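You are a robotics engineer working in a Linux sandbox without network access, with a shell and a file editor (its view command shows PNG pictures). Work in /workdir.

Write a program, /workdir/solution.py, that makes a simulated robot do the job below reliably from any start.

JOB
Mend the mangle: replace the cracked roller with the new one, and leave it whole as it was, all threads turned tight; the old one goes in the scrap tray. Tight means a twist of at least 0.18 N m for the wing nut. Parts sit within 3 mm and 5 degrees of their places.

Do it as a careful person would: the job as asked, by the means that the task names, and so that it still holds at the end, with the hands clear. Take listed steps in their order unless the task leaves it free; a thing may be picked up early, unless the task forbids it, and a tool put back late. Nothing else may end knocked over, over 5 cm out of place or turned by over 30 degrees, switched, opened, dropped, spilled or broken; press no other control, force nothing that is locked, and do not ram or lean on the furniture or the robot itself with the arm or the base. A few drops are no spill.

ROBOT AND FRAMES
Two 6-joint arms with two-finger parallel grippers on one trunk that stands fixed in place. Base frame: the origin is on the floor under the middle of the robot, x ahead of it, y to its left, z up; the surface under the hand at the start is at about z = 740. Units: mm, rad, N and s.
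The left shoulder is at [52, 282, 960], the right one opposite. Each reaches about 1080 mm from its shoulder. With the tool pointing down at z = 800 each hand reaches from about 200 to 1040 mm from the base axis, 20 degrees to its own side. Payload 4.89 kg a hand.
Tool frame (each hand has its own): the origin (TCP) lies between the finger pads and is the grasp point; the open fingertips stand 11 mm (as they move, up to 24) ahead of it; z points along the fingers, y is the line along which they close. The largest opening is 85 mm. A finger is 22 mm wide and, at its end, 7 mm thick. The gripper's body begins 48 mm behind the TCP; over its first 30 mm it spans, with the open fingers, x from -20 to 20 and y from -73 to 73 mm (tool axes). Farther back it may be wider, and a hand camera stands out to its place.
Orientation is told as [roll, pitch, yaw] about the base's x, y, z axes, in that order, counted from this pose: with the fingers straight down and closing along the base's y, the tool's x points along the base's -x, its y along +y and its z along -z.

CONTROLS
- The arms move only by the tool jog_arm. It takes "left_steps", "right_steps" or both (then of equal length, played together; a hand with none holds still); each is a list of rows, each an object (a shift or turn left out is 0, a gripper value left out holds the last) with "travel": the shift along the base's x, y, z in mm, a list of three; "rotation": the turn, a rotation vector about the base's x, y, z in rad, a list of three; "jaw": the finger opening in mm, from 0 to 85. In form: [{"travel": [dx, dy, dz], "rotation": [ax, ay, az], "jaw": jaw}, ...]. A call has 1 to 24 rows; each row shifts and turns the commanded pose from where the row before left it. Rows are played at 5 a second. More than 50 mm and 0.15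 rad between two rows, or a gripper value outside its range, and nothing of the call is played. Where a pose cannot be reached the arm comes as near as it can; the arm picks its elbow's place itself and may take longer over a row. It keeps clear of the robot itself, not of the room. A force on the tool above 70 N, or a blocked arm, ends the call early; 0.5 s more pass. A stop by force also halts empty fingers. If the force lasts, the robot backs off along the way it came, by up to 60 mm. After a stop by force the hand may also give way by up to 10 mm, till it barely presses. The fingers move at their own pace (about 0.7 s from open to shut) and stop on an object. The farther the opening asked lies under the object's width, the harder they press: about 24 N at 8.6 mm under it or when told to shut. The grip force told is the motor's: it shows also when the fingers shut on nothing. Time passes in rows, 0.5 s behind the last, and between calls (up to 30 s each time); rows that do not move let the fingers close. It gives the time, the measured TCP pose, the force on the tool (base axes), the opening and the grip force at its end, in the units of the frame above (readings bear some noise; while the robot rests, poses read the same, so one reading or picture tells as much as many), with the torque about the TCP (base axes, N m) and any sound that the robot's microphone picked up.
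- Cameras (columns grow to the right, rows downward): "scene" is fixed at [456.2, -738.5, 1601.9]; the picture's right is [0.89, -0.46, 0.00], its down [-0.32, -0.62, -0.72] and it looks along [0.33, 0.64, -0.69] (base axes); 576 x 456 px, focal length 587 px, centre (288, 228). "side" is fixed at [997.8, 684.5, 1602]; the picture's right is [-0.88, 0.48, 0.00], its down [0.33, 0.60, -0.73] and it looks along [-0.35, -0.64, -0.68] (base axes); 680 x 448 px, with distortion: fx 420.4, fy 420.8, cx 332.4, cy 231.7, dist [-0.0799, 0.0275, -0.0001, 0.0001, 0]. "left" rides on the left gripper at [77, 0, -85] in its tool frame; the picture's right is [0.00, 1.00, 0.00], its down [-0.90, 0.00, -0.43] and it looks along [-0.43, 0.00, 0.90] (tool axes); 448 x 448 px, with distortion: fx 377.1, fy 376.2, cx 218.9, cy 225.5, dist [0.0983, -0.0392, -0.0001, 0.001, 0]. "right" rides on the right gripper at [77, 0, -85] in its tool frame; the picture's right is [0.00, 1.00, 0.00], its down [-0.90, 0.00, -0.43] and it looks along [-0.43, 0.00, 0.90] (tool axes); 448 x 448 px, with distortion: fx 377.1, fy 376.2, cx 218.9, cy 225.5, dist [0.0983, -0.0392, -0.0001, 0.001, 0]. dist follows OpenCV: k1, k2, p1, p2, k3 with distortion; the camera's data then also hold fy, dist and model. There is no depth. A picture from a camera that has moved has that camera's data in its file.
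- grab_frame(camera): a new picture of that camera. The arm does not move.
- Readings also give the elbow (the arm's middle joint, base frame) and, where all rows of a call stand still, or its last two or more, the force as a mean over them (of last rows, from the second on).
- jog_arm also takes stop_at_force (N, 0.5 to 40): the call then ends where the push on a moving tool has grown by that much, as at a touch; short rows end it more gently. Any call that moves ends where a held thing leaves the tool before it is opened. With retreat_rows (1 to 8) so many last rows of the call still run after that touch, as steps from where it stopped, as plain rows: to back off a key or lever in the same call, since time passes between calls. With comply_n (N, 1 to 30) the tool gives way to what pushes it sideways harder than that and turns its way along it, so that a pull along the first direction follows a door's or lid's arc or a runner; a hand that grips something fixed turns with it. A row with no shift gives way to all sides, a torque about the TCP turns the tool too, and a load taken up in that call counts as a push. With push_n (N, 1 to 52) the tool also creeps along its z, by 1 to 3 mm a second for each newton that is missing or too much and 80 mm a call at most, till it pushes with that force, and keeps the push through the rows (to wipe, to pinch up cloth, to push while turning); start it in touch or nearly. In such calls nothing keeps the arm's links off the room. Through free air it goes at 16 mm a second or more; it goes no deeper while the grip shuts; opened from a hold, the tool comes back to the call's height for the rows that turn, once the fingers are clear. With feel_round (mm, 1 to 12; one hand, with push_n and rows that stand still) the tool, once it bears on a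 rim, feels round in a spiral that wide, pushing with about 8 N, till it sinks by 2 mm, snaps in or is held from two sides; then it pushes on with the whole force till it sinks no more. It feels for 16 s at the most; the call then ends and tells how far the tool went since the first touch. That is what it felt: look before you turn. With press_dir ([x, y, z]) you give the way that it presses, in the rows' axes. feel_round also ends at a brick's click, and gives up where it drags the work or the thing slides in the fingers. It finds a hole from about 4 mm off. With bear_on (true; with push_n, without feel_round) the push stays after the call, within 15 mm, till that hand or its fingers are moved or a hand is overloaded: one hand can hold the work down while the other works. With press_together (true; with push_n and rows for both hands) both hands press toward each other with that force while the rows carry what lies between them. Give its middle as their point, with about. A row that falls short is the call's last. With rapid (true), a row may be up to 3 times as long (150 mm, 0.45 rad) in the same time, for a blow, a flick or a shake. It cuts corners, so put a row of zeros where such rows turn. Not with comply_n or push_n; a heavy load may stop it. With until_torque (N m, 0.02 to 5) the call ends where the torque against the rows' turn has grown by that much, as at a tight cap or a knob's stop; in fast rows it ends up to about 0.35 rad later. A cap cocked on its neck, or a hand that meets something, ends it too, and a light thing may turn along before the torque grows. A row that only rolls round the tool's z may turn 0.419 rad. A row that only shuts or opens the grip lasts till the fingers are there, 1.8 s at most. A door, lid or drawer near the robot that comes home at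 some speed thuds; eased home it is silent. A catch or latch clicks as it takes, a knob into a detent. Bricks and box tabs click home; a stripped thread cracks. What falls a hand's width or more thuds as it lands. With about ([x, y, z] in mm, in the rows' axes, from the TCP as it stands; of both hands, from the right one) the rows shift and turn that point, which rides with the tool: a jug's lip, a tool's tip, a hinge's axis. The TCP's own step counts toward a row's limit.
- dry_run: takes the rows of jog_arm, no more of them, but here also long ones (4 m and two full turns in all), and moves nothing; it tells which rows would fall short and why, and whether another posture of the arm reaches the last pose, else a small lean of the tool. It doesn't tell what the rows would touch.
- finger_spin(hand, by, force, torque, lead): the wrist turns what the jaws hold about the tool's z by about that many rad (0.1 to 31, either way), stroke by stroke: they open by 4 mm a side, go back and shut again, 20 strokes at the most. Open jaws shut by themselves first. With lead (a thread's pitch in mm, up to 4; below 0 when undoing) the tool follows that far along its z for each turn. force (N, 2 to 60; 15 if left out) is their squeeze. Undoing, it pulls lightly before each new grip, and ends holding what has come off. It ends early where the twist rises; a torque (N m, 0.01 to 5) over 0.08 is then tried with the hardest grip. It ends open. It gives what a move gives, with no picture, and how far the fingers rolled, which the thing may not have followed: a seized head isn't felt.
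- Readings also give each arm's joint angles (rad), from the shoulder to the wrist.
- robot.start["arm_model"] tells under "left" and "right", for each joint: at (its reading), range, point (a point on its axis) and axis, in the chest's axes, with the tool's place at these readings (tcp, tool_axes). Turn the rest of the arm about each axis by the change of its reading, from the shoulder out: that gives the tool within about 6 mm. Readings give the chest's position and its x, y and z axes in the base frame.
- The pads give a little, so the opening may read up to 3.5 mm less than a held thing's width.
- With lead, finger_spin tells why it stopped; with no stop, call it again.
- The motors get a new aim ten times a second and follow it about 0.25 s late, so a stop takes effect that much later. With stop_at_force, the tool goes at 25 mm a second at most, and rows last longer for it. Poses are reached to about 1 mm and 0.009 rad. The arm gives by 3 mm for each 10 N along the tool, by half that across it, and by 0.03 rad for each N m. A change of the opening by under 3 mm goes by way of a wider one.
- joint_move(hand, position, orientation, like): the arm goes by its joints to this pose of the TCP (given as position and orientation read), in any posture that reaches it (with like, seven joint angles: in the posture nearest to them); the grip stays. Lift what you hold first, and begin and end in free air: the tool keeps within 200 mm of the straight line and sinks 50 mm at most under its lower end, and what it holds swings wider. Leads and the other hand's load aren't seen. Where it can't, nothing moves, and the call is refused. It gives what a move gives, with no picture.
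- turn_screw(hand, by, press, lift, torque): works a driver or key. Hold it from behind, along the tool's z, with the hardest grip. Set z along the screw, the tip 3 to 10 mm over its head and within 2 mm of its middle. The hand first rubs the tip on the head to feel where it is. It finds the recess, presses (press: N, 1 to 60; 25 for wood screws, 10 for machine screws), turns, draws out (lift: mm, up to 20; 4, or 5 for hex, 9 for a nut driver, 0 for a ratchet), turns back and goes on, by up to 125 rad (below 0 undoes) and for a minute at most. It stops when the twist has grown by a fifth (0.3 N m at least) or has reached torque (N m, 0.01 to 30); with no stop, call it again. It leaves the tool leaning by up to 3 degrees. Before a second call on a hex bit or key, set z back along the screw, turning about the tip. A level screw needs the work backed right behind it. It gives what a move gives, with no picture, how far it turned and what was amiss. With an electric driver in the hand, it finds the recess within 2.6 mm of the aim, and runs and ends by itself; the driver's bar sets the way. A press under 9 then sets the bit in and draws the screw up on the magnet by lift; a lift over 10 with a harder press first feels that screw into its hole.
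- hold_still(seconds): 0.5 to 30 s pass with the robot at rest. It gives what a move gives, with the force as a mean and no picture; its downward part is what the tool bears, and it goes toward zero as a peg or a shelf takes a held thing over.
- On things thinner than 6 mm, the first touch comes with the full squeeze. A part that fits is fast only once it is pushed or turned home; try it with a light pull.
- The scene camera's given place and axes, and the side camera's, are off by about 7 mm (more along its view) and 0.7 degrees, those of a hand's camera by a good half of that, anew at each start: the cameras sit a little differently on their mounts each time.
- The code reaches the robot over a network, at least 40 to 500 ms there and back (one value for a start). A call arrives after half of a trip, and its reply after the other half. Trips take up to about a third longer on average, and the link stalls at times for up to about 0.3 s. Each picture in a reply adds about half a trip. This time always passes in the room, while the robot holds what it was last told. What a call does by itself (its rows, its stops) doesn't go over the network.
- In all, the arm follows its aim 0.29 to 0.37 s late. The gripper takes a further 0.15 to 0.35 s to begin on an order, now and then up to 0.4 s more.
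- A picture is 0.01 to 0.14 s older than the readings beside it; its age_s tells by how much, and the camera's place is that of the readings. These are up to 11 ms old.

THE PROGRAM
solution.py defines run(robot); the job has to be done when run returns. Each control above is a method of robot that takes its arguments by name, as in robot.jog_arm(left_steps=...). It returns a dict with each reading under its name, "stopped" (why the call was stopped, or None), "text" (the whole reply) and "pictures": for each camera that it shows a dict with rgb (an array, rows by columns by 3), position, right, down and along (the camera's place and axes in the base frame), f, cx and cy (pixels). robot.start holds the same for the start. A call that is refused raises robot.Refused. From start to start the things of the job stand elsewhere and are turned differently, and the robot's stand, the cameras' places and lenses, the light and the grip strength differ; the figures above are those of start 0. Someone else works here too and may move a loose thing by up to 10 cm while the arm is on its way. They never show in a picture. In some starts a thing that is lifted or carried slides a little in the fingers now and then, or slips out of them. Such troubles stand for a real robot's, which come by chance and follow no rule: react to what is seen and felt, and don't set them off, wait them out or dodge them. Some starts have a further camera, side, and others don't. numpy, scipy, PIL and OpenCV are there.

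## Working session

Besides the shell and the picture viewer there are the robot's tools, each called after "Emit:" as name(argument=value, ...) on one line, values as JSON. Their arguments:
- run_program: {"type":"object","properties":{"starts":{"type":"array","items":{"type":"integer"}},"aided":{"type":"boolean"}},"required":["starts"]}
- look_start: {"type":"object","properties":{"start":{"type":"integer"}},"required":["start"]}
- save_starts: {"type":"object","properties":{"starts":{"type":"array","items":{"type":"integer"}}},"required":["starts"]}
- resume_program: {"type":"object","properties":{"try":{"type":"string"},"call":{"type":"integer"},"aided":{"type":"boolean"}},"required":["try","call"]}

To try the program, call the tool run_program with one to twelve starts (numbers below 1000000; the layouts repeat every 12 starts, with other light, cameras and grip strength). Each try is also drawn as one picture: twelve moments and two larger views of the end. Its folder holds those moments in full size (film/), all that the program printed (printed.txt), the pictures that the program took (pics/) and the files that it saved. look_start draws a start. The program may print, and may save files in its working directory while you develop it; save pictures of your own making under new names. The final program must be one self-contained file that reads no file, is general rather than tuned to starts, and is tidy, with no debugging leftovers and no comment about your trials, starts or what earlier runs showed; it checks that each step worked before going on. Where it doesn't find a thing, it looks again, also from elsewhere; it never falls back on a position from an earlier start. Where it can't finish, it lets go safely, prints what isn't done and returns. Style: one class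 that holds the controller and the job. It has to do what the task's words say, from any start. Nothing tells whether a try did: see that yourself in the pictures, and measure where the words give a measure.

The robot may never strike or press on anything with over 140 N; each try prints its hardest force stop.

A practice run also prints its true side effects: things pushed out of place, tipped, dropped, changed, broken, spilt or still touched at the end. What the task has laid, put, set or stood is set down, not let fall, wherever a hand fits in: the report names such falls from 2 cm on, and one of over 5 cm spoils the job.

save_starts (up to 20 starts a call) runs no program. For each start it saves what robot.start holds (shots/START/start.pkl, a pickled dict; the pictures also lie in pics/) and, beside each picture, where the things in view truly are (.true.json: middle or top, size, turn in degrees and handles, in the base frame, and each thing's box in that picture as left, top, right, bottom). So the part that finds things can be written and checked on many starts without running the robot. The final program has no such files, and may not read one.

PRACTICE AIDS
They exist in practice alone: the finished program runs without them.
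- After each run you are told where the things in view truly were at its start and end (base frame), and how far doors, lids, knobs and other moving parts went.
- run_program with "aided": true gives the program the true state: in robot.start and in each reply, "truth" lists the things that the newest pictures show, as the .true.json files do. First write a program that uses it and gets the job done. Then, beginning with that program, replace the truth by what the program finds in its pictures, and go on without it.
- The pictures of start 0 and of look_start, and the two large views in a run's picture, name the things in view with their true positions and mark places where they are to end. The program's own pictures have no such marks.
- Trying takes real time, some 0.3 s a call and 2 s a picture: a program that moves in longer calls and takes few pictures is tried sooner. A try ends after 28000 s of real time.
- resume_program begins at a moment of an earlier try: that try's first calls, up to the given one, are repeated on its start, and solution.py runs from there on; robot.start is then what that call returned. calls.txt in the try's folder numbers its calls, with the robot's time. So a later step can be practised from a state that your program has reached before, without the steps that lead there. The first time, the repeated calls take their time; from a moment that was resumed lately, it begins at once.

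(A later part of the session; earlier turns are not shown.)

```bash
cd /workdir && sed -n 1,420p src/d_job.py
```

```text
# ---------------------------------------------------------------- the robot and the job

HANDS = ("left", "right")
OTHER = {"left": "right", "right": "left"}
SIDE = {"left": 1, "right": -1}
DOWN = turn(PI * Y)
ARM_SPAN = 806       # upper arm and forearm, all but stretched
LOW = 108            # a hand this far above the table carries its load clear of loose parts
HIGH = 300           # and this far, clear of all that stands on the table
RUN_IN = 55          # the last stretch to a grip is gone slowly, along the fingers
EMPTY = 1.3          # fingers that shut farther than this hold nothing
TIGHT = 0.35         # twist for the wing nuts, safely above the 0.18 N m asked for
WINGS_CLEAR = 48     # fingers this far open can roll round a wing nut
SEEN = 0.5           # least support for a thing to count as seen
CELL = 10            # of the table's map
GRID = np.stack(np.meshgrid(np.arange(100, 1300, CELL), np.arange(-900, 900, CELL), indexing="ij"), axis=-1)
LYING = (10, 10, 0.5, 0.02, 0.02, 0.3)
LOOSE = (10, 10, 10, 0.2, 0.2, 0.3)


class Setback(Exception):
    """A step went wrong and is to be tried afresh."""


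def wrap(angle, period=2 * PI):
    return (angle + period / 2) % period - period / 2


def raised(pose, height):
    return shift(height * Z) @ pose


def backed(tool, distance):
    return tool @ shift(-distance * Z)


def cell_of(point):
    return tuple(np.clip((point[:2] - GRID[0, 0]) // CELL, 0, np.array(GRID.shape[:2]) - 1).astype(int))


def rows_along(poses):
    return [{"travel": (place_of(b) - place_of(a)).tolist(), "rotation": rotation_between(a, b).tolist()}
            for a, b in zip(poses, poses[1:])]


def distrust(tool, misses):
    """The cost of a grip that is like ones that have missed; one that has missed twice is out of the question."""
    cost = sum(np.exp(-length(place_of(tool) - place_of(miss)) / 20) * (tool[:3, 1] @ miss[:3, 1]) ** 4
               * (tool[:3, 2] @ miss[:3, 2]) ** 4 for miss in misses)
    return cost if cost < 1.3 else np.inf


def changed(record, **changes):
    return SimpleNamespace(**{**vars(record), **changes})


def new_thing(name, seat=None, parking=None):
    """Seat and parking are in the mangle's frame. While a hand holds the thing, in_hand is its pose there."""
    return SimpleNamespace(key=object(), name=name, seat=seat, parking=parking, pose=None, views=[], hand=None,
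                           in_hand=None, grip=None, misses=[], tight=False, **KINDS[name])


class MangleMender:
    """Drives the two arms and does the job."""

    def __init__(self, robot):
        self.robot = robot
        self.state = robot.start
        self.bases = {hand: self.state["chest position"]
                      + np.dot(self.state["arm_model"][hand]["point"][0], self.state["chest axes"]) for hand in HANDS}
        self.mounts = {hand: inverse(self.tool(hand)) @ camera_pose(self.state["pictures"][hand]) for hand in HANDS}
        self.given_mounts = dict(self.mounts)
        self.wobble = {hand: np.zeros(3) for hand in HANDS}
        self.table = 740.0
        self.table_colours = {}
        self.bare = np.zeros(GRID.shape[:2], bool)
        self.headroom = np.zeros(GRID.shape[:2])
        self.mangle = None
        self.frame, self.studs, self.crank = solid(FRAME, 5), solid(STUDS, 2), solid(CRANK, 4)
        self.fixtures = []
        self.tray = new_thing("scrap tray")
        self.old = new_thing("cracked roller", 103 * Z)
        self.new = new_thing("new roller", 103 * Z, (-170, 0))
        self.blocks = [new_thing("bearing block", side * 112 * Y + 130 * Z, (-170, side * 250)) for side in BOTH]
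        self.spring = new_thing("leaf spring", 162 * Z, (-170, 0))
        self.bar = new_thing("top bar", 183.3 * Z, (-290, 0))
        self.nuts = [new_thing("wing nut", side * STUD + 202.3 * Z, (-170, side * 380)) for side in BOTH]
        self.things = [self.tray, self.old, self.new, *self.blocks, self.spring, self.bar, *self.nuts]
        inner = [piece + part.seat for part in (self.old, *self.blocks, self.spring, self.bar) for piece in part.pieces]
        self.whole = solid(FRAME + inner + [NUT[0] + nut.seat for nut in self.nuts], 6)

    # ------------------------------------------------------------ readings and what is known

    def tool(self, hand):
        pose = shift(self.state[hand + "_position"])
        pose[:3, :3] = Rotation.from_euler("xyz", self.state[hand + "_orientation"]).as_matrix()
        return pose @ DOWN

    def opening(self, hand):
        return self.state[hand + "_opening"]

    def is_gripping(self, hand, grip):
        return max(EMPTY, grip.width - 4.5) < self.opening(hand) < grip.width + 4.5

    def load(self, hand):
        return next((thing for thing in self.things if thing.hand == hand), None)

    def seat(self, thing):
        return self.mangle @ shift(thing.seat)

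    def others(self, thing):
        """Shape and pose of all that is known, but for the thing."""
        return self.fixtures + [(other.shape, other.pose) for other in self.things
                                if other.pose is not None and (thing is None or other.key is not thing.key)]

    def on_table(self, point):
        return np.append(point[:2], self.table)

    def is_aloft(self, pose):
        return pose[2, 3] > self.table + 60

    def bearing(self, hand, point):
        """The yaw of an arm whose wrist is over the point; the wrist stands 134 mm to the side of the arm."""
        x, y = (point - self.bases[hand])[:2]
        return np.arctan2(y, x) + SIDE[hand] * np.arcsin(134 / max(np.hypot(x, y), 200))

    def room_above(self, hand, pose):
        """How far the arm can raise the tool from this pose; below zero if the pose is out of reach."""
        wrist = place_of(backed(pose, 242))
        yaw = self.bearing(hand, wrist)
        x, y, z = wrist - self.bases[hand] - 100 * unit(np.cross(pose[:3, 2], (-np.sin(yaw), np.cos(yaw), 0)))
        most = np.sqrt(max(0, ARM_SPAN ** 2 - x * x - y * y))
        return most - z if abs(z) < most else -1

    def run_in(self, hand, tool, less=0):
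        """Where the last stretch to a tool pose begins; it is shorter at the edge of the arm's reach."""
        return backed(tool, np.clip(self.room_above(hand, tool) - 12, 25, RUN_IN) - less)

    def nearer_hand(self, point):
        return min(HANDS, key=lambda hand: length(point - self.bases[hand]))

    def yaw_and_tilt(self, hand, pose):
        """The tool's turn as a yaw within the wrist's range, followed by a tilt."""
        tilt = swing(-Z, pose[:3, 2])
        ahead = -(turn(-tilt) @ pose)[:2, 0]
        middle = self.bearing(hand, place_of(pose))
        return middle + wrap(np.arctan2(ahead[1], ahead[0]) - middle), tilt

    def strain(self, hand, pose):
        """How awkward a tool pose is for an arm; infinite where it is out of the question."""
        wrist = pose[:3, 3] - 242 * pose[:3, 2] - self.bases[hand]
        if pose[2, 2] > -0.49 or length(wrist[:2]) < 250 or wrist[0] < 150 or self.room_above(hand, pose) < 0:
            return np.inf
        yaw, tilt = self.yaw_and_tilt(hand, pose)
        roll = abs(yaw - self.bearing(hand, place_of(pose)))
        return 2 * tilt @ tilt + 0.05 * roll + (length(wrist) / 1000) ** 4 if roll < 2.7 else np.inf

    def clearance(self, shape, pose, thing=None):
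        return min([gap(shape, pose, *other) for other in self.others(thing)] + [lowest(shape, pose) - self.table])

    def is_free(self, hand, pose, opening, margin=12):
        """Whether the hand with its load is clear of the table and of all that is known."""
        thing = self.load(hand)
        return (self.clearance(hand_shape(round(opening), True), pose, thing) > margin
                and (thing is None or self.clearance(thing.shape, pose @ thing.in_hand, thing) > margin))

    def is_charted(self, pose):
        """Whether nothing unknown can stand in the way of a hand at this pose."""
        return pose[2, 3] > self.table + HIGH - 1 or self.headroom[cell_of(place_of(pose))] > 70

    def is_over_table(self, point):
        row, column = cell_of(point)
        return self.headroom[max(0, row - 8):row + 9, max(0, column - 8):column + 9].max() > 30

    # ------------------------------------------------------------ moving

    def path(self, hand, stops, step=45):
        """Tool poses, one for each row, along straight lines through the stops."""
        poses = [stops[0]]
        for start, end in zip(stops, stops[1:]):
            (yaw, tilt), (end_yaw, end_tilt) = self.yaw_and_tilt(hand, start), self.yaw_and_tilt(hand, end)
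            travel = place_of(end) - place_of(start)
            count = int(np.ceil(max(length(travel) / step, (abs(end_yaw - yaw) + length(end_tilt - tilt)) / 0.145)
                                - 1e-4))
            poses += [shift(place_of(start) + t * travel) @ turn(tilt + t * (end_tilt - tilt))
                      @ turn((yaw + t * (end_yaw - yaw)) * Z) @ DOWN for t in np.linspace(0, 1, count + 1)[1:]]
        return poses

    def can_reach(self, hand, stops):
        poses = [self.tool(hand)]
        for stop in stops:
            poses += self.path(hand, [poses[-1], stop])[:0:-8][::-1]
        try:
            reply = self.robot.dry_run(**{hand + "_steps": rows_along(poses) or [{}]})
        except self.robot.Refused:
            return False
        return "every row is in reach" in reply["text"]

    def play(self, hand, rows, **options):
        """Play the rows; False if they were cut short. Keeps track of the hand's load."""
        for first in range(0, len(rows), 24):
            self.state = self.robot.jog_arm(**{hand + "_steps": rows[first:first + 24]}, **options)
            for thing in self.things:
                if thing.hand:
                    self.follow_load(thing)
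            if self.state["stopped"] or "out of reach" in self.state["text"]:
                return False
        return True

    def follow_load(self, thing):
        thing.pose = self.tool(thing.hand) @ thing.in_hand
        if "left the tool" in (self.state["stopped"] or "") or not self.is_gripping(thing.hand, thing.grip):
            self.state = self.robot.hold_still(seconds=1.5)
            if self.opening(thing.hand) < EMPTY:
                thing.hand = None
            raise Setback(f"the {thing.name} slipped")

    def move(self, hand, *stops, step=45, jaw=None):
        """Go through the stops in free air."""
        rows = rows_along(self.path(hand, [self.tool(hand), *stops], step)) + [{}]
        if jaw is not None:
            rows[0]["jaw"] = jaw
        if not self.play(hand, rows) or length(place_of(self.tool(hand)) - place_of(stops[-1])) > 10:
            raise Setback(f"the {hand} arm was held up")

    def creep(self, hand, pose, force, step=3):
        """Go slowly to the pose; False if a touch of that force stopped the hand on the way."""
        rows = rows_along(self.path(hand, [self.tool(hand), pose], step))
        return self.play(hand, rows, stop_at_force=force)

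    def settle(self, hand, pose):
        """Go to a pose nearby as exactly as the arm can."""
        for _ in range(3):
            tool = self.tool(hand)
            if length(place_of(tool) - place_of(pose)) < 0.6 and length(rotation_between(tool, pose)) < 0.007:
                return
            self.move(hand, pose, step=20)

    def route(self, hand, end, jaw):
        """Stops that lead up, across and down to a pose, no higher than need be."""
        start = self.tool(hand)
        short = length(start[:2, 3] - end[:2, 3]) < 30
        line = self.path(hand, [start, end], 20)
        rooms = [max(0, self.room_above(hand, pose)) for pose in line]
        openings = {round(opening) for opening in (jaw, self.opening(hand)) if opening}
        for height in self.table + np.arange(0 if short else LOW, HIGH + 40, 12):
            stops = [raised(pose, np.clip(height - pose[2, 3], 0, room)) for pose, room in zip(line, rooms)]
            if height > min(start[2, 3], end[2, 3]) - 12 and (short or all(map(self.is_charted, stops))) and all(
                    self.is_free(hand, pose, opening) for pose in stops for opening in openings):
                break
        heights = [pose[2, 3] for pose in stops]
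        bends = np.flatnonzero(np.abs(np.diff(heights, 2)) > 0.2) + 1
        return [stops[k] for k in (0, *bends, -1)] + [end]

    def travel(self, hand, pose, jaw=None):
        """Go to a pose by a clear way; over ground that isn't known to be clear, come down by feel."""
        stops = self.route(hand, pose, jaw)
        if jaw and stops[0][2, 3] > self.tool(hand)[2, 3] + 1:
            self.move(hand, stops.pop(0))
        self.move(hand, *stops[:None if self.is_charted(pose) else -1], step=28 if self.load(hand) else 45, jaw=jaw)
        if not self.is_charted(pose) and not self.creep(hand, pose, 6, 5):
            self.move(hand, stops[-2])
            raise Setback(f"something is in the way of the {hand} hand")

    def withdraw(self, hand):
        """Take an empty hand out of the other one's way."""
        home = shift(self.on_table(self.bases[hand] + 360 * X) + (HIGH + 80) * Z) @ DOWN
        if length(place_of(self.tool(hand)) - place_of(home)) > 20:
            self.travel(hand, home, jaw=85)

    def set_jaw(self, hand, opening):
        self.play(hand, [{"jaw": opening}, {}])

    # ------------------------------------------------------------ looking

    def picture(self, hand):
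        picture = self.robot.grab_frame(camera=hand)["pictures"][hand]
        colour = self.table_colours.setdefault(hand, plain_colour(picture["rgb"]))
        hands = [(hand_shape(round(self.opening(each))), self.tool(each)) for each in HANDS]
        view = make_view(picture, self.tool(hand) @ self.mounts[hand], colour, hands)
        view.hand, view.tool = hand, self.tool(hand)
        return view

    def look(self, hand, target, heading, pitch, distance, thing=None):
        """A picture of the target, from as near to the wished heading, pitch and distance as can be had."""
        mount, other = self.mounts[hand], OTHER[hand]
        if not self.load(other):
            self.withdraw(other)
        options = []
        for aside, steeper, farther in product((0, -0.4, 0.4, -0.8, 0.8, -1.6, 1.6, 2.6), (0, 0.2, -0.2, 0.45, 0.7),
                                               (0, 40, 80, 130, 190, 260)):
            pose = turn((heading + aside) * Z) @ turn((angle_between(mount[:3, 2], Z) - pitch - steeper) * Y) @ DOWN
            eye = target - (distance + farther) * (pose @ mount)[:3, 2]
            pose = shift(eye - place_of(pose @ mount)) @ pose
            if np.isfinite(self.strain(hand, pose)) and self.is_charted(pose):
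                blocked = any(hidden(shape, transform(inverse(at), [target]), transform(inverse(at), eye))[0]
                              for shape, at in self.others(thing))
                options.append((abs(aside) + 2 * abs(steeper) + farther / 200 + 2 * blocked, pose))
        for _, pose in sorted(options, key=lambda option: option[0])[:40]:
            if (self.is_free(hand, pose, 85, 25)
                    and gap(hand_shape(85, True), pose, hand_shape(85, True), self.tool(other)) > 10
                    and self.can_reach(hand, self.route(hand, pose, 85))):
                self.travel(hand, pose, jaw=85)
                return self.picture(hand)
        return None

    def survey(self):
        """Look over the table, find the mangle, and learn from it how the cameras sit."""
        views = []
        for x, y, pitch in ((720, 60, 0.3), (800, 360, 0.45), (500, 330, 0.0), (450, 0, 0.0), (950, 100, 0.7)):
            looks = [self.look(hand, self.on_table((x, y * SIDE[hand])), 0, pitch, 620) for hand in HANDS]
            views += [view for view in looks if view]
            if len(views) >= 6 and self.find_mangle(views):
                break
        else:
            raise RuntimeError("the mangle was not found")
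        close_views = self.calibrate(views)
        self.note_mangle(close_views)
        self.chart(views + close_views)
        self.fine_tune(views + close_views)
        self.note_mangle(close_views)
        for thing in (self.tray, self.new):
            ranked = [hit for view in views for hit in self.rank(
                thing, [view], search(view, thing, [(place_of(self.mangle), 620)]), LYING)]
            thing.pose = max(ranked, key=lambda hit: hit[0])[1] if ranked else None

    def note_mangle(self, views):
        """Enter the mangle with its parts among the known things, with the crank at the end where it is seen."""
        self.table = self.mangle[2, 3]
        self.fixtures = [(self.frame, self.mangle), (self.studs, self.mangle)]
        for thing in (self.old, *self.blocks, self.spring, self.bar, *self.nuts):
            thing.pose = self.seat(thing)
        self.fixtures.append((self.crank, max(self.mangle, self.mangle @ HALF_TURN,
                                              key=lambda pose: support(self.crank, pose, views, self.others(None)))))

    def find_mangle(self, views):
        """Find the top bar in one of the views, with the rest of the mangle under it."""
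        flat_bar = changed(self.bar, lies=[lie for lie in self.bar.lies if lie[2, 2] > 0.9])
        best = 0.45
        for view in views:
            for pose in search(view, flat_bar, [(self.on_table((700, 0)) + FRAME_TOP * Z, 530)])[::3]:
                pose = fit(self.whole, pose @ shift(-self.bar.seat), [view], [], (20, 20, 5, 0.01, 0.01, 0.1))
                mark = support(self.whole, pose, [view], [])
                if mark > best:
                    best, self.mangle = mark, pose if pose[0, 0] > 0 else pose @ HALF_TURN
            if best > 0.7:
                break
        return self.mangle is not None

    def calibrate(self, far_views):
        """Fit the mangle's pose and the cameras' mounts to pictures from several sides."""
        views = []
        heading = np.arctan2(self.mangle[1, 0], self.mangle[0, 0])
        for hand in HANDS:
            side = SIDE[hand]
            for y, z, aside, pitch, distance in ((40, 120, 0, 1.0, 330), (60, 130, -0.8, 0.8, 300),
                                                 (90, 150, -1.57, 0.5, 260), (60, 150, 1.3, 0.3, 260)):
                views.append(self.look(hand, transform(self.mangle, (0, y * side, z)), heading + aside * side, pitch,
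                                       distance))
        views = [view for view in views if view]
        found, rough = [], self.mangle
        random = np.random.default_rng(0)
        for scatter in (0, 1, 1, 1, 1, 1, 1, 1):
            self.mangle = rough @ shift(scatter * random.normal(0, 4, 3))
            self.mounts = {hand: mount @ shift(scatter * random.normal(0, 3, 3))
                           for hand, mount in self.given_mounts.items()}
            for reach in (26, 22, 18, 16, 13, 10, 8, 6, 4, 3, 2, 2):
                self.adjust(far_views + views, reach)
            mark = min(support(self.whole, self.mangle, [view], []) for view in views)
            found.append((mark, self.mangle, self.mounts))
            if mark > 0.6:
                break
        mark, self.mangle, self.mounts = max(found, key=lambda hit: hit[0])
        if mark < 0.4:
            raise RuntimeError("the pictures of the mangle do not agree")
        for view in far_views + views:
            view.pose = view.tool @ self.mounts[view.hand]
        return views

    def fine_tune(self, views):
        """Add pictures from right above the nuts, half a turn apart: they fix the mounts at the fingers' range."""
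        for hand, nut in zip(HANDS, self.nuts):
            for way in BOTH:
                target = place_of(nut.pose)
                view = self.look(hand, target, self.bearing(hand, target) + way * PI / 2, 0.44, 155, nut)
                views = views + [view] * 3 if view else views
        for reach in (8, 6, 5, 4, 3, 3, 2, 2):
            self.adjust(views, reach)

    def adjust(self, views, reach):
        """One least-squares step on the mangle's pose and both mounts."""
        level = shift(self.on_table(place_of(self.mangle))) @ turn(np.arctan2(self.mangle[1, 0], self.mangle[0, 0]) * Z)
        stiffness = 1 / np.square((50, 50, 1, 1e-4, 1e-4, 0.1) + 2 * (1, 1, 1, 0.002, 0.002, 0.002))
        strayed = [twist_between(level, self.mangle)] + [twist_between(self.given_mounts[hand], self.mounts[hand])
                                                         for hand in HANDS]
        matrix, pull = np.diag(stiffness), -stiffness * np.concatenate(strayed)
        for view in views:
            view.pose = view.tool @ self.mounts[view.hand]
            points, offsets, weights, gradients = edge_terms(view, self.whole, self.mangle, [], reach)
            rows = np.hstack([twist_rows(self.mangle, points, gradients)]
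                             + [-twist_rows(view.pose, points, gradients) * (hand == view.hand) for hand in HANDS])
            matrix += (rows.T * weights) @ rows / reach ** 2
            pull += (rows.T * weights) @ offsets / reach ** 2
        steps = np.linalg.solve(matrix, pull).reshape(3, 6)
        self.mangle = twisted(self.mangle, steps[0])
        self.mounts = {hand: twisted(self.mounts[hand], step) for hand, step in zip(HANDS, steps[1:])}

    def chart(self, views):
        """Map where the table is bare, and how far each place is from anything unknown."""
        points = np.dstack([GRID, np.full(self.bare.shape, self.table)])
        for view in views:
            plain = (likeness(view.image, TABLE) > 0.5) & (np.max(edge_maps(view.image), axis=0) < 0.45)
            plain = cv2.erode((plain & (view.masked == 0)).astype(np.uint8), np.ones((7, 7)))
            self.bare |= sample(plain, project(view, points)) > 0
        by_mangle = (np.abs(transform(inverse(self.mangle), points)[..., :2]) < (130, 230)).all(axis=-1)
        self.headroom = CELL * cv2.distanceTransform((self.bare | by_mangle).astype(np.uint8), cv2.DIST_L2, 3)

    def is_possible(self, thing, pose, slack):
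        """Whether the thing at this pose is clear of the table and the mangle, and is not just its twin."""
```

```bash
cd /workdir && sed -n 420,760p src/d_job.py
```

```text
        """Whether the thing at this pose is clear of the table and the mangle, and is not just its twin."""
        firm = [(shape, at) for shape, at in self.others(thing) if shape is self.frame or self.is_aloft(at)]
        twins = [at for shape, at in self.others(thing) if shape is thing.shape]
        return (self.is_over_table(place_of(pose)) and lowest(thing.shape, pose) > self.table - slack
                and depths(self.frame, transform(inverse(self.mangle), [place_of(pose)]))[0] > 0
                and all(length(place_of(at) - place_of(pose)) > 18 for at in twins)
                and all(gap(thing.shape, pose, *other) > -slack for other in firm))

    def rank(self, thing, views, starts, slack):
        """Fit the thing from each start: (support, pose) of the possible outcomes, best first."""
        others, ranked = self.others(thing), []
        for start in starts:
            pose = fit(thing.shape, start, views, others, slack, reaches=thing.reaches)
            mark = support(thing.shape, pose, views, others, thing.colour)
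            if mark > 0.3 and self.is_possible(thing, pose, 12 / len(views)):
                ranked.append((mark, pose))
        return sorted(ranked, key=lambda hit: -hit[0])

    def perches(self, thing):
        """Poses that a part may take over its seat: home, or caught at one end or both."""
        if thing.seat is None:
            return []
        seat = self.seat(thing)
        if not thing.is_long:
            heights, yaws = ((0, 7), range(0, 180, 20)) if thing.pieces is NUT else ((0, 25, 48), (0,))
            return [raised(seat, height) @ turn(np.radians(yaw) * Z) for height in heights for yaw in yaws]
        heights = (0, 30, 55, 80) if thing.pieces is ROLLER else (0, 13, 26)
        return [raised(seat, (a + b) / 2) @ turn((a - b) / 224 * X) for a in heights for b in heights]

    def guesses(self, thing, view, spot, leaning):
        """Rough poses of the thing around a spot: lying on the table or the mangle, or if asked leaning."""
        areas, poses = [(self.on_table(spot), 170)], []
        for pitch in range(20, 80, 10) if leaning else ():
            poses += search(view, changed(thing, lies=leaning_lies(thing, pitch)), areas, 2)
        if length(spot[:2] - self.mangle[:2, 3]) < 250:
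            levels = ((FRAME_TOP - 50, FRAME_TOP, STUD_TOP) if thing.is_long
                      else (FRAME_TOP + (16 if thing.pieces is NUT else 0),))
            areas += [(transform(self.mangle, (0, y, level)), 40) for level in levels
                      for y in ((0,) if thing.is_long else (-95, 0, 95))]
            poses += self.perches(thing)
        return poses + search(view, thing, areas)

    def inspect(self, thing, spot, aside=0, expected=None, leaning=False):
        """Look for the thing around a spot; True if it is found."""
        hand = self.nearer_hand(spot)
        distance = (350 if thing.is_long else 270) + 70 * (expected is None) + 80 * leaning
        aloft = self.is_aloft(shift(spot))
        heading = aside + (-0.6 * SIDE[hand] if aloft else self.bearing(hand, spot))
        view = self.look(hand, spot, heading, 0.6 if aloft else 0.3, distance, thing)
        if view is None:
            return False
        if expected is not None:
            for mark, pose in self.rank(thing, [view], [expected], LYING):
                if mark > SEEN + 0.12 and apart(thing, pose, expected) < (2.5 if aloft else 8):
                    thing.pose, thing.views = pose, [view]
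                    return True
        ranked = self.rank(thing, [view], self.guesses(thing, view, spot, leaning), (10, 10, 3, 0.1, 0.1, 0.3))
        for _ in range(2):
            if not ranked or ranked[0][0] < SEEN - 0.08:
                break
            place = place_of(ranked[0][1])
            if self.verify(thing, view, heading, [hit for hit in ranked if length(place_of(hit[1]) - place) < 25]):
                return True
            ranked = [hit for hit in ranked if length(place_of(hit[1]) - place) >= 25]
        return False

    def verify(self, thing, first, heading, ranked):
        """Check what one view seems to show from a second side, and if in doubt from a third."""
        views = [first]
        for aside, pitch, distance in ((-1.1, 0.6, 230), (1.0, 0.35, 190)):
            place = place_of(ranked[0][1])
            ray = place - place_of(first.pose)
            hand = self.nearer_hand(place)
            view = self.look(hand, place, heading + aside * SIDE[hand], pitch, distance + 100 * thing.is_long, thing)
            if view is None:
                continue
            views.append(view)
            starts = [shift(ray / ray[2] * up) @ pose for pose in distinct(thing, ranked, 4) for up in (0, 10, 20)]
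            starts += distinct(thing, sweep(view, thing, self.on_table(place), 16 * thing.cell), 6)
            ranked = self.rank(thing, views, starts, LOOSE)
            if not ranked or ranked[0][0] < SEEN - 0.08:
                break
            if ranked[0][0] > (SEEN if len(views) > 2 else SEEN + 0.03 if thing.is_long else SEEN + 0.1):
                thing.pose, thing.views = ranked[0][1], views
                return True
        return False

    def locate(self, thing):
        """Find the thing where it was last known, or else ever farther from there."""
        last = self.mangle if thing.pose is None else thing.pose
        thing.pose = None
        steps = sorted(product(range(-3, 4), repeat=2), key=lambda step: (np.hypot(*step), step[0]))
        spots = [self.on_table(place_of(last)) + (190 * u, 190 * v, 10) for u, v in steps]
        spots = [spot for spot in spots if spot[0] > 200 and self.is_over_table(spot)]
        looks = [(place_of(last), 0, last)] * int(self.clearance(thing.shape, last, thing) < 6)
        looks += [*product(spots[:1], (0, 1.5, -1.5)), *product(spots[1:9], (0,))]
        looks += [(transform(self.mangle, (x, y, 50)), aside, None, thing.is_long)
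                  for x, y, aside in ((-60, 0, 0), (60, 0, 2.4), (0, 150, -1.5), (0, -150, 1.5))]
        looks += [*product(spots[9:], (0,)), *product(spots[:9], (2.4,))]
        if not any(self.inspect(thing, *look) for look in looks):
            raise RuntimeError(f"the {thing.name} was not found")
        self.true_up(thing)
        if thing.pose[:3, 1] @ last[:3, 1] < 0:
            thing.pose = thing.pose @ HALF_TURN
        if apart(thing, thing.pose, last) > 30:
            self.check_neighbours(thing)

    def check_neighbours(self, thing):
        """A thing that has strayed may have pushed the loose things that it lies against."""
        for other in self.things:
            if (other is not thing and other.pose is not None and not self.is_aloft(other.pose)
                    and gap(thing.shape, thing.pose, other.shape, other.pose) < 5
                    and self.inspect(other, place_of(other.pose), 0, other.pose)):
                self.true_up(other)

    def true_up(self, thing):
        """Make a seen pose exact where the table or a stud dictates it."""
        if thing.pieces is ROLLER:
            thing.pose = thing.pose @ turn(np.arctan2(thing.pose[2, 0], thing.pose[2, 2]) * Y)
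        level = thing.pose @ turn(swing(self.same_way_up(thing), thing.pose[2, :3]))
        lying = raised(level, self.table - lowest(thing.shape, level))
        if apart(thing, thing.pose, lying) < 4:
            thing.pose = lying
        elif not thing.is_long and lying[2, 3] > thing.pose[2, 3] - 3:
            thing.pose = fit(thing.shape, lying, thing.views, self.others(thing), (5, 5, 1e-3, 1e-5, 1e-5, 0.2))
        elif self.is_on_stud(thing) and thing.pose[2, 3] < self.seat(thing)[2, 3] + 7:
            thing.pose = shift(place_of(self.seat(thing)) - place_of(level)) @ level
            thing.pose[2, 3] = max(thing.pose[2, 3], level[2, 3])

    def confirm(self, hand, thing):
        """From close by, make sure that the thing still lies where it was found, and sharpen its pose."""
        view, others = self.picture(hand), self.others(thing)
        thing.views.append(view)
        pose = fit(thing.shape, thing.pose, thing.views, others, (3, 3, 2, 0.05, 0.05, 0.1))
        if support(thing.shape, pose, [view], others, thing.colour, partly=True) < 0.4:
            raise Setback(f"the {thing.name} is no longer where it was")
        thing.pose = pose
        self.true_up(thing)

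    def watch(self, hand, target, thing):
        """A picture by the other hand of what this one is working on."""
        view = self.look(OTHER[hand], target, 0.75 * SIDE[hand], 1.05, 340, thing)
        return [view] if view else []

    def measure_load(self, thing):
        """See how the thing really lies in the fingers."""
        hand, others = thing.hand, self.others(thing)
        views = self.watch(hand, place_of(thing.pose), thing) + [self.picture(hand)]
        pads = self.tool(hand)
        pads[:3, 3] = transform(thing.pose, thing.grip.point)
        slack = (6, 0.3, 6, 0.01, 0.2, 0.01)
        reach = thing.shape.radius
        found = []
        for slide, sink, tip in product((0, -0.12, 0.12, -0.24, 0.24), (0, 6), (0, -0.12, 0.12, -0.3, 0.3)):
            frame = pads @ shift((slide * reach, 0, sink)) @ turn(tip * Y)
            pose = fit(thing.shape, frame @ inverse(pads) @ thing.pose, views, others, slack, frame,
                       (10, 7, 5, 4, 3, 2, 2))
            found.append((support(thing.shape, pose, views, others, thing.colour, partly=True), pose))
            if found[-1][0] > 0.68:
                break
        mark, pose = max(found, key=lambda hit: hit[0])
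        if mark < 0.4:
            raise Setback(f"the {thing.name} is not well in the fingers")
        thing.pose, thing.views, thing.in_hand = pose, views, inverse(self.tool(hand)) @ pose

    # ------------------------------------------------------------ picking and placing

    def parking_spots(self, thing, wish):
        """(cost, point) of bare places on the table with room for the thing, near the wished one."""
        bare = self.bare.astype(np.uint8)
        for shape, pose in self.others(thing):
            cells = (transform(pose, shape.corners)[:, :2] - GRID[0, 0]) / CELL
            cv2.fillConvexPoly(bare, cv2.convexHull(cells[:, ::-1].round().astype(np.int32)), 0)
        room = CELL * cv2.distanceTransform(bare, cv2.DIST_L2, 3)
        room = np.min([np.roll(room, (self.mangle[:2, 1] * along / CELL).round().astype(int), (0, 1))
                       for along in np.linspace(-1, 1, 5) * (thing.shape.radius - 20)], axis=0)
        costs = length(GRID - wish[:2]) / 150 + np.square(np.maximum(0, 130 - room) / 50)
        costs[room < 50] = np.inf
        spots = []
        while len(spots) < 5 and np.isfinite(costs.min()):
            cell = np.unravel_index(costs.argmin(), costs.shape)
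            spots.append((costs[cell], self.on_table(GRID[cell])))
            costs[length(GRID - GRID[cell]) < 90] = np.inf
        return spots

    def table_goals(self, thing, ups, wish=None):
        """(cost, pose) of the thing lying on a free place, with one of its (cost, direction) ups upward."""
        wish = transform(self.mangle, (*thing.parking, 0)) if wish is None else wish
        goals = []
        for (cost, spot), (extra, up) in product(self.parking_spots(thing, wish), ups):
            lie = turn(PI * Y) if up[2] < -0.99 else turn(swing(up, Z))
            for yaw in range(0, 360, 180 if thing.is_long else 30):
                pose = self.mangle @ turn(np.radians(yaw) * Z) @ lie
                pose[:3, 3] = spot - lowest(thing.shape, lie) * Z
                goals.append((cost + extra, pose))
        return goals

    def same_way_up(self, thing):
        """Of the directions that can point up when the thing lies, the one that is nearest to it now."""
        return max(thing.ups, key=lambda up: up @ thing.pose[2, :3])

    def plan(self, thing, goals, grips, hands=HANDS):
        """The easiest (hand, grip, goal) that takes the thing to one of the (cost, pose) goals, or None."""
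        if thing.pieces is ROLLER:
            goals = [(cost, goal @ roll) for cost, goal in goals for roll in ROLLS]
        options = []
        for hand, grip in product([thing.hand] if thing.hand else hands, grips):
            take = thing.pose @ grip.pose
            cost = 0 if thing.hand else self.strain(hand, take) + grip.cost + distrust(take, thing.misses)
            for extra, goal in goals if np.isfinite(cost) else ():
                total = cost + extra + self.strain(hand, goal @ grip.pose)
                if np.isfinite(total):
                    options.append((total + 0.05 * np.abs(goal - thing.pose)[:3, :3].sum(), hand, grip, goal))
        verdicts = {}

        def works(hand, grip, pose):
            key = (hand, id(grip), id(pose))
            if key not in verdicts:
                tool, shape = pose @ grip.pose, hand_shape(grip.opening, True)
                ahead = self.run_in(hand, tool)
                above = raised(ahead, max(0, min(self.table + HIGH - ahead[2, 3], self.room_above(hand, ahead))))
                rise = max(30, self.table + STUD_TOP + 22 - lowest(thing.shape, pose)) if self.is_aloft(pose) else 70
                verdicts[key] = (self.room_above(hand, tool) > rise
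                                 and self.clearance(hand_shape(grip.width, True), tool, thing) > 0.3
                                 and (thing.hand or gap(hand_shape(grip.width + 6), tool, thing.shape, pose) > 0.3)
                                 and all(self.clearance(shape, step, thing) > 0.3 + min(k, 4)
                                         for k, step in enumerate(self.path(hand, [tool, ahead, above], 20)))
                                 and self.can_reach(hand, [above, ahead, tool]))
            return verdicts[key]

        for _, hand, grip, goal in sorted(options, key=lambda option: option[0])[:6000]:
            self.withdraw(OTHER[hand])
            if (thing.hand or works(hand, grip, thing.pose)) and works(hand, grip, goal):
                return hand, grip, goal
        return None

    def grasp(self, hand, thing, grip):
        self.travel(hand, self.run_in(hand, thing.pose @ grip.pose), jaw=grip.opening)
        self.close_in(hand, thing, grip)

    def close_in(self, hand, thing, grip):
        """Go the last stretch to a grip by sight and feel, and shut the fingers."""
        self.confirm(hand, thing)
        self.settle(hand, self.run_in(hand, thing.pose @ grip.pose, 10))
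        try:
            self.creep(hand, backed(thing.pose @ grip.pose, 3), 5)
            self.confirm(hand, thing)
            target = thing.pose @ grip.pose
            thing.misses.append(target)
            self.creep(hand, target, 5, 1.5)
            if length(place_of(self.tool(hand)) - place_of(target)) > 4:
                raise Setback(f"something is in the way at the {thing.name}")
            self.set_jaw(hand, 0)
            if not self.is_gripping(hand, grip):
                raise Setback(f"the grip on the {thing.name} missed")
        except Setback:
            self.release(hand, grip.opening)
            raise
        thing.misses.clear()
        thing.hand, thing.grip, thing.in_hand = hand, grip, inverse(grip.pose)

    def release(self, hand, opening):
        thing = self.load(hand)
        if thing:
            thing.hand = None
        self.set_jaw(hand, opening)
        self.move(hand, self.run_in(hand, self.tool(hand)), step=15)

    def lift(self, thing):
        """Draw the thing gently out of whatever it lies in or on; if that fails, leave it there."""
        hand, tool = thing.hand, self.tool(thing.hand)
        snug = min(0, self.clearance(thing.shape, thing.pose, thing)) - 1.5
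        for way in (Z, -tool[:3, 2], Z):
            room = [self.clearance(thing.shape, shift(way * far) @ thing.pose, thing) for far in range(8, 200, 8)]
            if min(room) > snug:
                break
        far = 8 * max([k + 2 for k, free in enumerate(room) if free < 6], default=1)
        try:
            if not any(self.creep(hand, shift(way * far) @ tool, force, 5) for force in (12, 16, 20)):
                thing.misses.append(tool)
                raise Setback(f"the {thing.name} does not come free")
        except Setback:
            if thing.hand:
                thing.hand = None
                self.creep(hand, tool, 5)
                self.release(hand, thing.grip.opening)
            raise

    def set_down(self, thing, goal):
        hand, aim = thing.hand, goal @ inverse(thing.in_hand)
        self.travel(hand, raised(aim, 22))
        for force in (5, 8, 8):
            self.creep(hand, raised(aim, -12), force, 2)
            if thing.pose[2, 3] < goal[2, 3] + 10:
                self.release(hand, thing.grip.opening)
                return
        raise Setback(f"something is in the way under the {thing.name}")

    def shift_to(self, thing, goals):
        """Take the thing to the best of the goals and set it down; False if none can be reached."""
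        plan = self.plan(thing, goals, thing.fitting_grips if self.is_on_stud(thing) else thing.all_grips)
        if plan:
            hand, grip, goal = plan
            self.grasp(hand, thing, grip)
            if self.is_on_stud(thing):
                self.unscrew(thing)
            self.lift(thing)
            self.set_down(thing, goal)
        return bool(plan)

    def put_aside(self, thing):
        """Lay a held thing on the table."""
        grip = changed(thing.grip, pose=inverse(thing.in_hand))
        goals = self.table_goals(thing, [(1 - up[2], up) for up in thing.ups], place_of(thing.pose))
        plan = self.plan(thing, [(cost, raised(goal, 15)) for cost, goal in goals], [grip])
        hand = thing.hand
        if plan:
            self.travel(hand, raised(plan[2], 25) @ grip.pose)
        self.creep(hand, raised(self.tool(hand), self.table - self.tool(hand)[2, 3]), 5, 2)
        self.release(hand, grip.opening)

    def lower_into_seat(self, thing, goal):
        """Hold the thing over its seat, line it up by sight and lower it; feel round for the way in if it catches."""
        hand = thing.hand
        hover = self.table + STUD_TOP + 14 - lowest(thing.shape, goal)
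        self.travel(hand, raised(goal, hover) @ inverse(thing.in_hand))
        for _ in range(3):
            self.measure_load(thing)
            aim = goal @ inverse(thing.in_hand)
            if (self.clearance(hand_shape(thing.grip.width, True), aim, thing) < -1
                    or self.room_above(hand, aim) < hover):
                raise Setback(f"the {thing.name} lies askew in the fingers")
            self.settle(hand, raised(aim, hover - 8))
            self.creep(hand, raised(aim, -4), 5)
            for attempt in range(4):
                if thing.pose[2, 3] < goal[2, 3] + 1.8:
                    return
                if attempt == 0:
                    self.creep(hand, raised(aim, -4), 7)
                elif attempt < 3:
                    self.play(hand, [{}] * 4, push_n=6, feel_round=4, press_dir=[0, 0, -1])
```

```bash
cd /workdir && sed -n 760,1053p src/d_job.py
```

```text
                    self.play(hand, [{}] * 4, push_n=6, feel_round=4, press_dir=[0, 0, -1])
            self.lift(thing)
            self.move(hand, raised(aim, hover))
        raise Setback(f"the {thing.name} does not go into its seat")

    # ------------------------------------------------------------ the wing nuts

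    def is_on_stud(self, thing):
        if thing.pieces is not NUT:
            return False
        offset = place_of(thing.pose) - place_of(self.seat(thing))
        return length(offset[:2]) < 3 and abs(offset[2]) < 12 and thing.pose[2, 2] > 0.9

    def wrist_roll(self, hand):
        """The upright tool's yaw, counted from the middle of the wrist's range."""
        tool = self.tool(hand)
        return self.yaw_and_tilt(hand, tool)[0] - self.bearing(hand, place_of(tool))

    def roll(self, hand, angle, pitch=0.0, step=0.32, **options):
        """Roll the upright tool, along a thread if a pitch is given; False if that was cut short."""
        count = int(abs(angle) / step) + 1
        travel = angle * (pitch / (2 * PI) * Z - self.wobble[hand])
        try:
            return self.play(hand, [{"rotation": [0, 0, angle / count], "travel": (travel / count).tolist()}] * count,
                             **options)
        except self.robot.Refused:
            if step < 0.15:
                raise
            return self.roll(hand, angle, pitch, 0.14, **options)

    def regrip(self, hand, angle, point):
        """Let go of the nut, roll on clear of its wings and take it again with the TCP at the point.

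        The tool wobbles a little as it rolls; that is learned here and taken off the rolls to come."""
        self.set_jaw(hand, WINGS_CLEAR)
        start = place_of(self.tool(hand))
        if angle and not self.roll(hand, angle):
            raise Setback(f"the {hand} hand was held up")
        self.wobble[hand][:2] += 0.05 * angle * (place_of(self.tool(hand)) - start)[:2]
        self.play(hand, [{"travel": (0.8 * (point - place_of(self.tool(hand)))).tolist()}, {"jaw": 0}])
        if not EMPTY < self.opening(hand) < 9:
            raise Setback("the grip on the wing nut missed")

    def is_loose(self, hand):
        """Whether the nut in the fingers follows a light pull."""
        start = self.tool(hand)
        self.creep(hand, raised(start, 8), 6, 2)
        return self.tool(hand)[2, 3] > start[2, 3] + 2.5

    def unscrew(self, nut):
        """Turn the held nut up its stud by half turns, till a light pull finds it free."""
        hand, nut.hand, nut.tight = nut.hand, None, False
        home = place_of(self.seat(nut) @ nut.grip.pose)
        height = nut.pose[2, 3] - self.seat(nut)[2, 3]
        for _ in range(48):
            if height > THREAD - 1 and self.is_loose(hand):
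                nut.hand = hand
                self.follow_load(nut)
                return
            angle = PI / 2 - self.wrist_roll(hand)
            if angle < 0.5:
                self.regrip(hand, -PI, home + min(height, THREAD) * Z)
            elif self.roll(hand, angle, PITCH, until_torque=0.25 if height > 1.5 else 0.9):
                height += PITCH * angle / (2 * PI)
            else:
                break
        raise Setback("the wing nut does not come off")

    def catch_thread(self, nut):
        """Press the nut on its stud and turn it in without letting go; then try it with a light pull."""
        hand, seat = nut.hand, self.seat(nut)
        poses = [seat @ turn(-angle * Z) @ inverse(seat) @ self.tool(hand) for angle in np.linspace(0, PI, 24)]
        self.play(hand, rows_along(poses), push_n=4, press_dir=[0, 0, -1], until_torque=0.25)
        if self.is_loose(hand):
            raise Setback("the wing nut did not catch its thread")

    def tighten(self, hand):
        """Turn on in small steps; True once two steps in a row have met the full twist."""
        twists = [0]
        while self.wrist_roll(hand) > -2.5 and self.opening(hand) < 12:
            self.play(hand, [{"rotation": [0, 0, -0.05]}])
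            twists.append(self.state[hand + "_moment"][2])
            if min(twists[-2:]) > TIGHT:
                return True
        return False

    def screw_down(self, nut):
        """Turn the held nut down its stud by half turns, slowly near the end, till it is tight."""
        hand, nut.hand = nut.hand, None
        home = place_of(self.seat(nut) @ nut.grip.pose)
        height = min(nut.pose[2, 3] - self.seat(nut)[2, 3], THREAD - PITCH / 2)
        self.set_jaw(hand, WINGS_CLEAR)
        self.withdraw(OTHER[hand])
        self.settle(hand, shift(home + height * Z) @ turn(self.yaw_and_tilt(hand, self.tool(hand))[0] * Z) @ DOWN)
        for _ in range(20):
            self.regrip(hand, PI if self.wrist_roll(hand) < -1 else 0, home + max(PITCH / 2, height) * Z)
            angle = -PI / 2 - self.wrist_roll(hand)
            height += PITCH * angle / (2 * PI)
            if not self.roll(hand, angle, PITCH, 0.32 if height > 1.2 else 0.135, until_torque=0.18):
                nut.tight = self.tighten(hand)
                break
        nut.pose = self.tool(hand) @ inverse(nut.grip.pose)
        self.release(hand, WINGS_CLEAR)

    # ------------------------------------------------------------ the job

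    def is_off(self, thing):
        """Whether the thing lies clear of the mangle."""
        local = transform(inverse(self.mangle) @ thing.pose, thing.shape.points)
        return local[:, 2].max() < 70 and not (np.abs(local[:, :2]) < (30, 125)).all(axis=1).any()

    def is_scrapped(self, thing):
        self.locate(self.tray)
        ends = transform(inverse(self.tray.pose) @ thing.pose, [126 * Y, -126 * Y])
        return (np.abs(ends) < (32, 143, 32)).all()

    def is_seated(self, thing):
        seat = self.seat(thing)
        if thing.pieces is NUT:
            return thing.tight and length(place_of(thing.pose) - place_of(seat)) < 2
        return length(place_of(thing.pose) - place_of(seat)) < 2.8 and apart(thing, thing.pose, seat) < 4

    def take_off(self, thing):
        if not self.shift_to(thing, self.table_goals(thing, [(1 - up[2], up) for up in thing.ups])):
            self.make_room(thing)

    def scrap(self, thing):
        bed = self.tray.pose @ shift(25 * Z)
        if not (self.shift_to(thing, [(0, bed), (0, bed @ HALF_TURN)])
                or self.shift_to(thing, self.table_goals(thing, [(0, Z)], place_of(bed) - 250 * X))):
            self.make_room(thing)

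    def put_in(self, thing):
        """Fit the part, or else bring it a step nearer to a pose from which it can be fitted."""
        seat = self.seat(thing)
        plan = self.plan(thing, [(0, seat), (0 if thing is self.new else 0.6, seat @ HALF_TURN)], thing.fitting_grips)
        if not plan:
            self.set_upright(thing)
            return
        hand, grip, goal = plan
        self.grasp(hand, thing, grip)
        self.lift(thing)
        self.lower_into_seat(thing, goal)
        thing.pose = goal
        self.release(hand, grip.opening)

    def screw_on(self, nut):
        """Fit the nut, or else bring it a step nearer to that; one that is tight but not home comes off again."""
        if nut.tight:
            self.take_off(nut)
            return
        top = raised(self.seat(nut), THREAD)
        plan = self.plan(nut, [(0, top), (0, top @ HALF_TURN)], nut.fitting_grips)
        if not plan:
            self.set_upright(nut)
            return
        hand, grip, _ = plan
        self.grasp(hand, nut, grip)
        if not self.is_on_stud(nut):
            point = place_of(top @ grip.pose)
            wound_up = shift(point) @ turn((self.bearing(hand, point) + PI / 2) * Z) @ DOWN
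            self.lift(nut)
            self.lower_into_seat(nut, wound_up @ inverse(grip.pose))
            self.catch_thread(nut)
        self.screw_down(nut)

    def set_upright(self, thing):
        """Lay the thing down nearer to upright, or else move it to where there is room for that."""
        now = self.same_way_up(thing)
        stages = sorted(self.table_goals(thing, [(0, now)]), key=lambda stage: stage[0])
        if now[2] < 0.9 and thing.is_long:
            if self.hand_over(thing):
                return
        elif now[2] < 0.9:
            goals = self.table_goals(thing, [(1 - up[2], up) for up in thing.ups if up[2] > now[2] + 0.5])
            if self.shift_to(thing, goals):
                return
            useful = (stage for stage in stages if self.plan(changed(thing, pose=stage[1]), goals, thing.all_grips))
            stages = list(islice(useful, 4))
        if not self.shift_to(thing, stages):
            self.make_room(thing)

    def meetings(self, thing):
        """Ways for both hands to hold the thing in the air: (pose, giver, its grips, taker's grip from the top)."""
        middle = self.on_table(sum(self.bases.values()) / 2)
        ways = []
        for (ahead, height), quarter, tip, side, giver in product(((430, 250), (380, 320)), range(4),
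                                                                  (PI / 2 * X, PI / 4 * Y), BOTH, HANDS):
            pose = shift(middle + (ahead, 0, height)) @ turn(quarter * PI / 2 * Z) @ turn(side * tip)
            inward = {hand: [grip for grip in thing.all_grips
                             if (pose @ grip.pose)[:3, 2] @ unit(-SIDE[hand] * Y - Z) > 0.97
                             and np.isfinite(self.strain(hand, pose @ grip.pose))] for hand in HANDS}
            ways += [(self.strain(OTHER[giver], pose @ grip.pose) + grip.cost + 3 * grip.pose[2, 2] + height / 200,
                      pose, giver, inward[giver], grip) for grip in inward[OTHER[giver]] if grip.pose[2, 2] < -0.65]
        for _, pose, giver, grips, second in sorted(ways, key=lambda way: way[0]):
            shape = hand_shape(second.opening, True)
            grips = [grip for grip in grips if (thing.pose @ grip.pose)[2, 2] < -0.55
                     and gap(hand_shape(grip.opening, True), grip.pose, shape, second.pose) > 12]
            if (grips and gap(shape, second.pose, thing.shape, np.eye(4)) > 2
                    and self.clearance(shape, pose @ second.pose, thing) > 20):
                yield pose, giver, grips, second

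    def hand_over(self, thing):
        """Turn a long part upright in the air, by passing it from hand to hand; False if there is no way."""
        goals = self.table_goals(thing, [(0, Z)])
        for pose, giver, grips, second in islice(self.meetings(thing), 24):
            taker = OTHER[giver]
            fetch = self.plan(thing, [(0, pose)], grips, [giver])
            lay = fetch and self.plan(changed(thing, pose=pose, hand=taker), goals, [second])
            if lay:
                break
        else:
            return False
        first = fetch[1]
        self.grasp(giver, thing, first)
        self.lift(thing)
        self.travel(giver, pose @ first.pose)
        self.measure_load(thing)
        self.withdraw(taker)
        thing.hand = None
        try:
            self.move(taker, backed(thing.pose @ second.pose, 150), jaw=second.opening)
            self.move(taker, self.run_in(taker, thing.pose @ second.pose), step=20)
            self.close_in(taker, thing, second)
        finally:
            thing.hand = thing.hand or giver
        self.release(giver, first.opening)
        self.move(giver, backed(self.tool(giver), 100))
        self.withdraw(giver)
        self.set_down(thing, lay[2])
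        return True

    def make_room(self, thing):
        """The thing can't be gripped where it lies: move its nearest loose neighbour away."""
        loose = [other for other in self.things
                 if other is not thing and other.parking and other.pose is not None and self.is_off(other)]
        for other in sorted(loose, key=lambda other: gap(thing.shape, thing.pose, other.shape, other.pose))[:1]:
            if gap(thing.shape, thing.pose, other.shape, other.pose) < 50:
                self.locate(other)
                if self.shift_to(other, self.table_goals(other, [(0, self.same_way_up(other))])):
                    return
        raise Setback(f"there is no way to take hold of the {thing.name}")

    def recover(self):
        """After a setback, lay down what the hands still hold and take them clear."""
        for _, hand in product(range(3), HANDS):
            thing, opening = self.load(hand), round(self.opening(hand))
            try:
                if thing:
                    thing.grip = changed(thing.grip, width=opening)
                    self.lift(thing)
                    self.put_aside(thing)
                elif not self.is_free(hand, self.tool(hand), opening, 3):
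                    self.release(hand, min(85, max(30, opening + 16)))
                self.withdraw(hand)
            except (Setback, self.robot.Refused) as setback:
                print(f"Setback: {setback}.")

    def see_to(self, thing, step, is_done):
        """Look at the thing and work on it, till it is seen to be done."""
        for _ in range(14):
            try:
                self.locate(thing)
                if is_done(thing):
                    return
                step(thing)
            except (Setback, self.robot.Refused) as setback:
                print(f"Setback: {setback}.")
                self.recover()
        raise RuntimeError(f"the {thing.name} would not go where it should")

    def mend(self):
        stack = [*self.blocks, self.spring, self.bar]
        steps = [(f"take off the {part.name}", part, self.take_off, self.is_off) for part in (stack + self.nuts)[::-1]]
        steps += [("put the cracked roller in the scrap tray", self.old, self.scrap, self.is_scrapped)]
        steps += [(f"fit the {part.name}", part, self.put_in, self.is_seated) for part in [self.new] + stack]
        steps += [("screw on the wing nut", nut, self.screw_on, self.is_seated) for nut in self.nuts]
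        steps += [("check the scrap tray", self.old, self.scrap, self.is_scrapped)]
        try:
            self.survey()
            while steps:
                self.see_to(*steps[0][1:])
                steps.pop(0)
            print("The mangle is mended.")
        except (RuntimeError, Setback, self.robot.Refused) as reason:
            print(f"Stopped: {reason}. Not done: {'; '.join(step[0] for step in steps)}.")
            self.recover()
        for hand in HANDS:
            with suppress(Setback, self.robot.Refused):
                self.withdraw(hand)


def run(robot):
    MangleMender(robot).mend()
```

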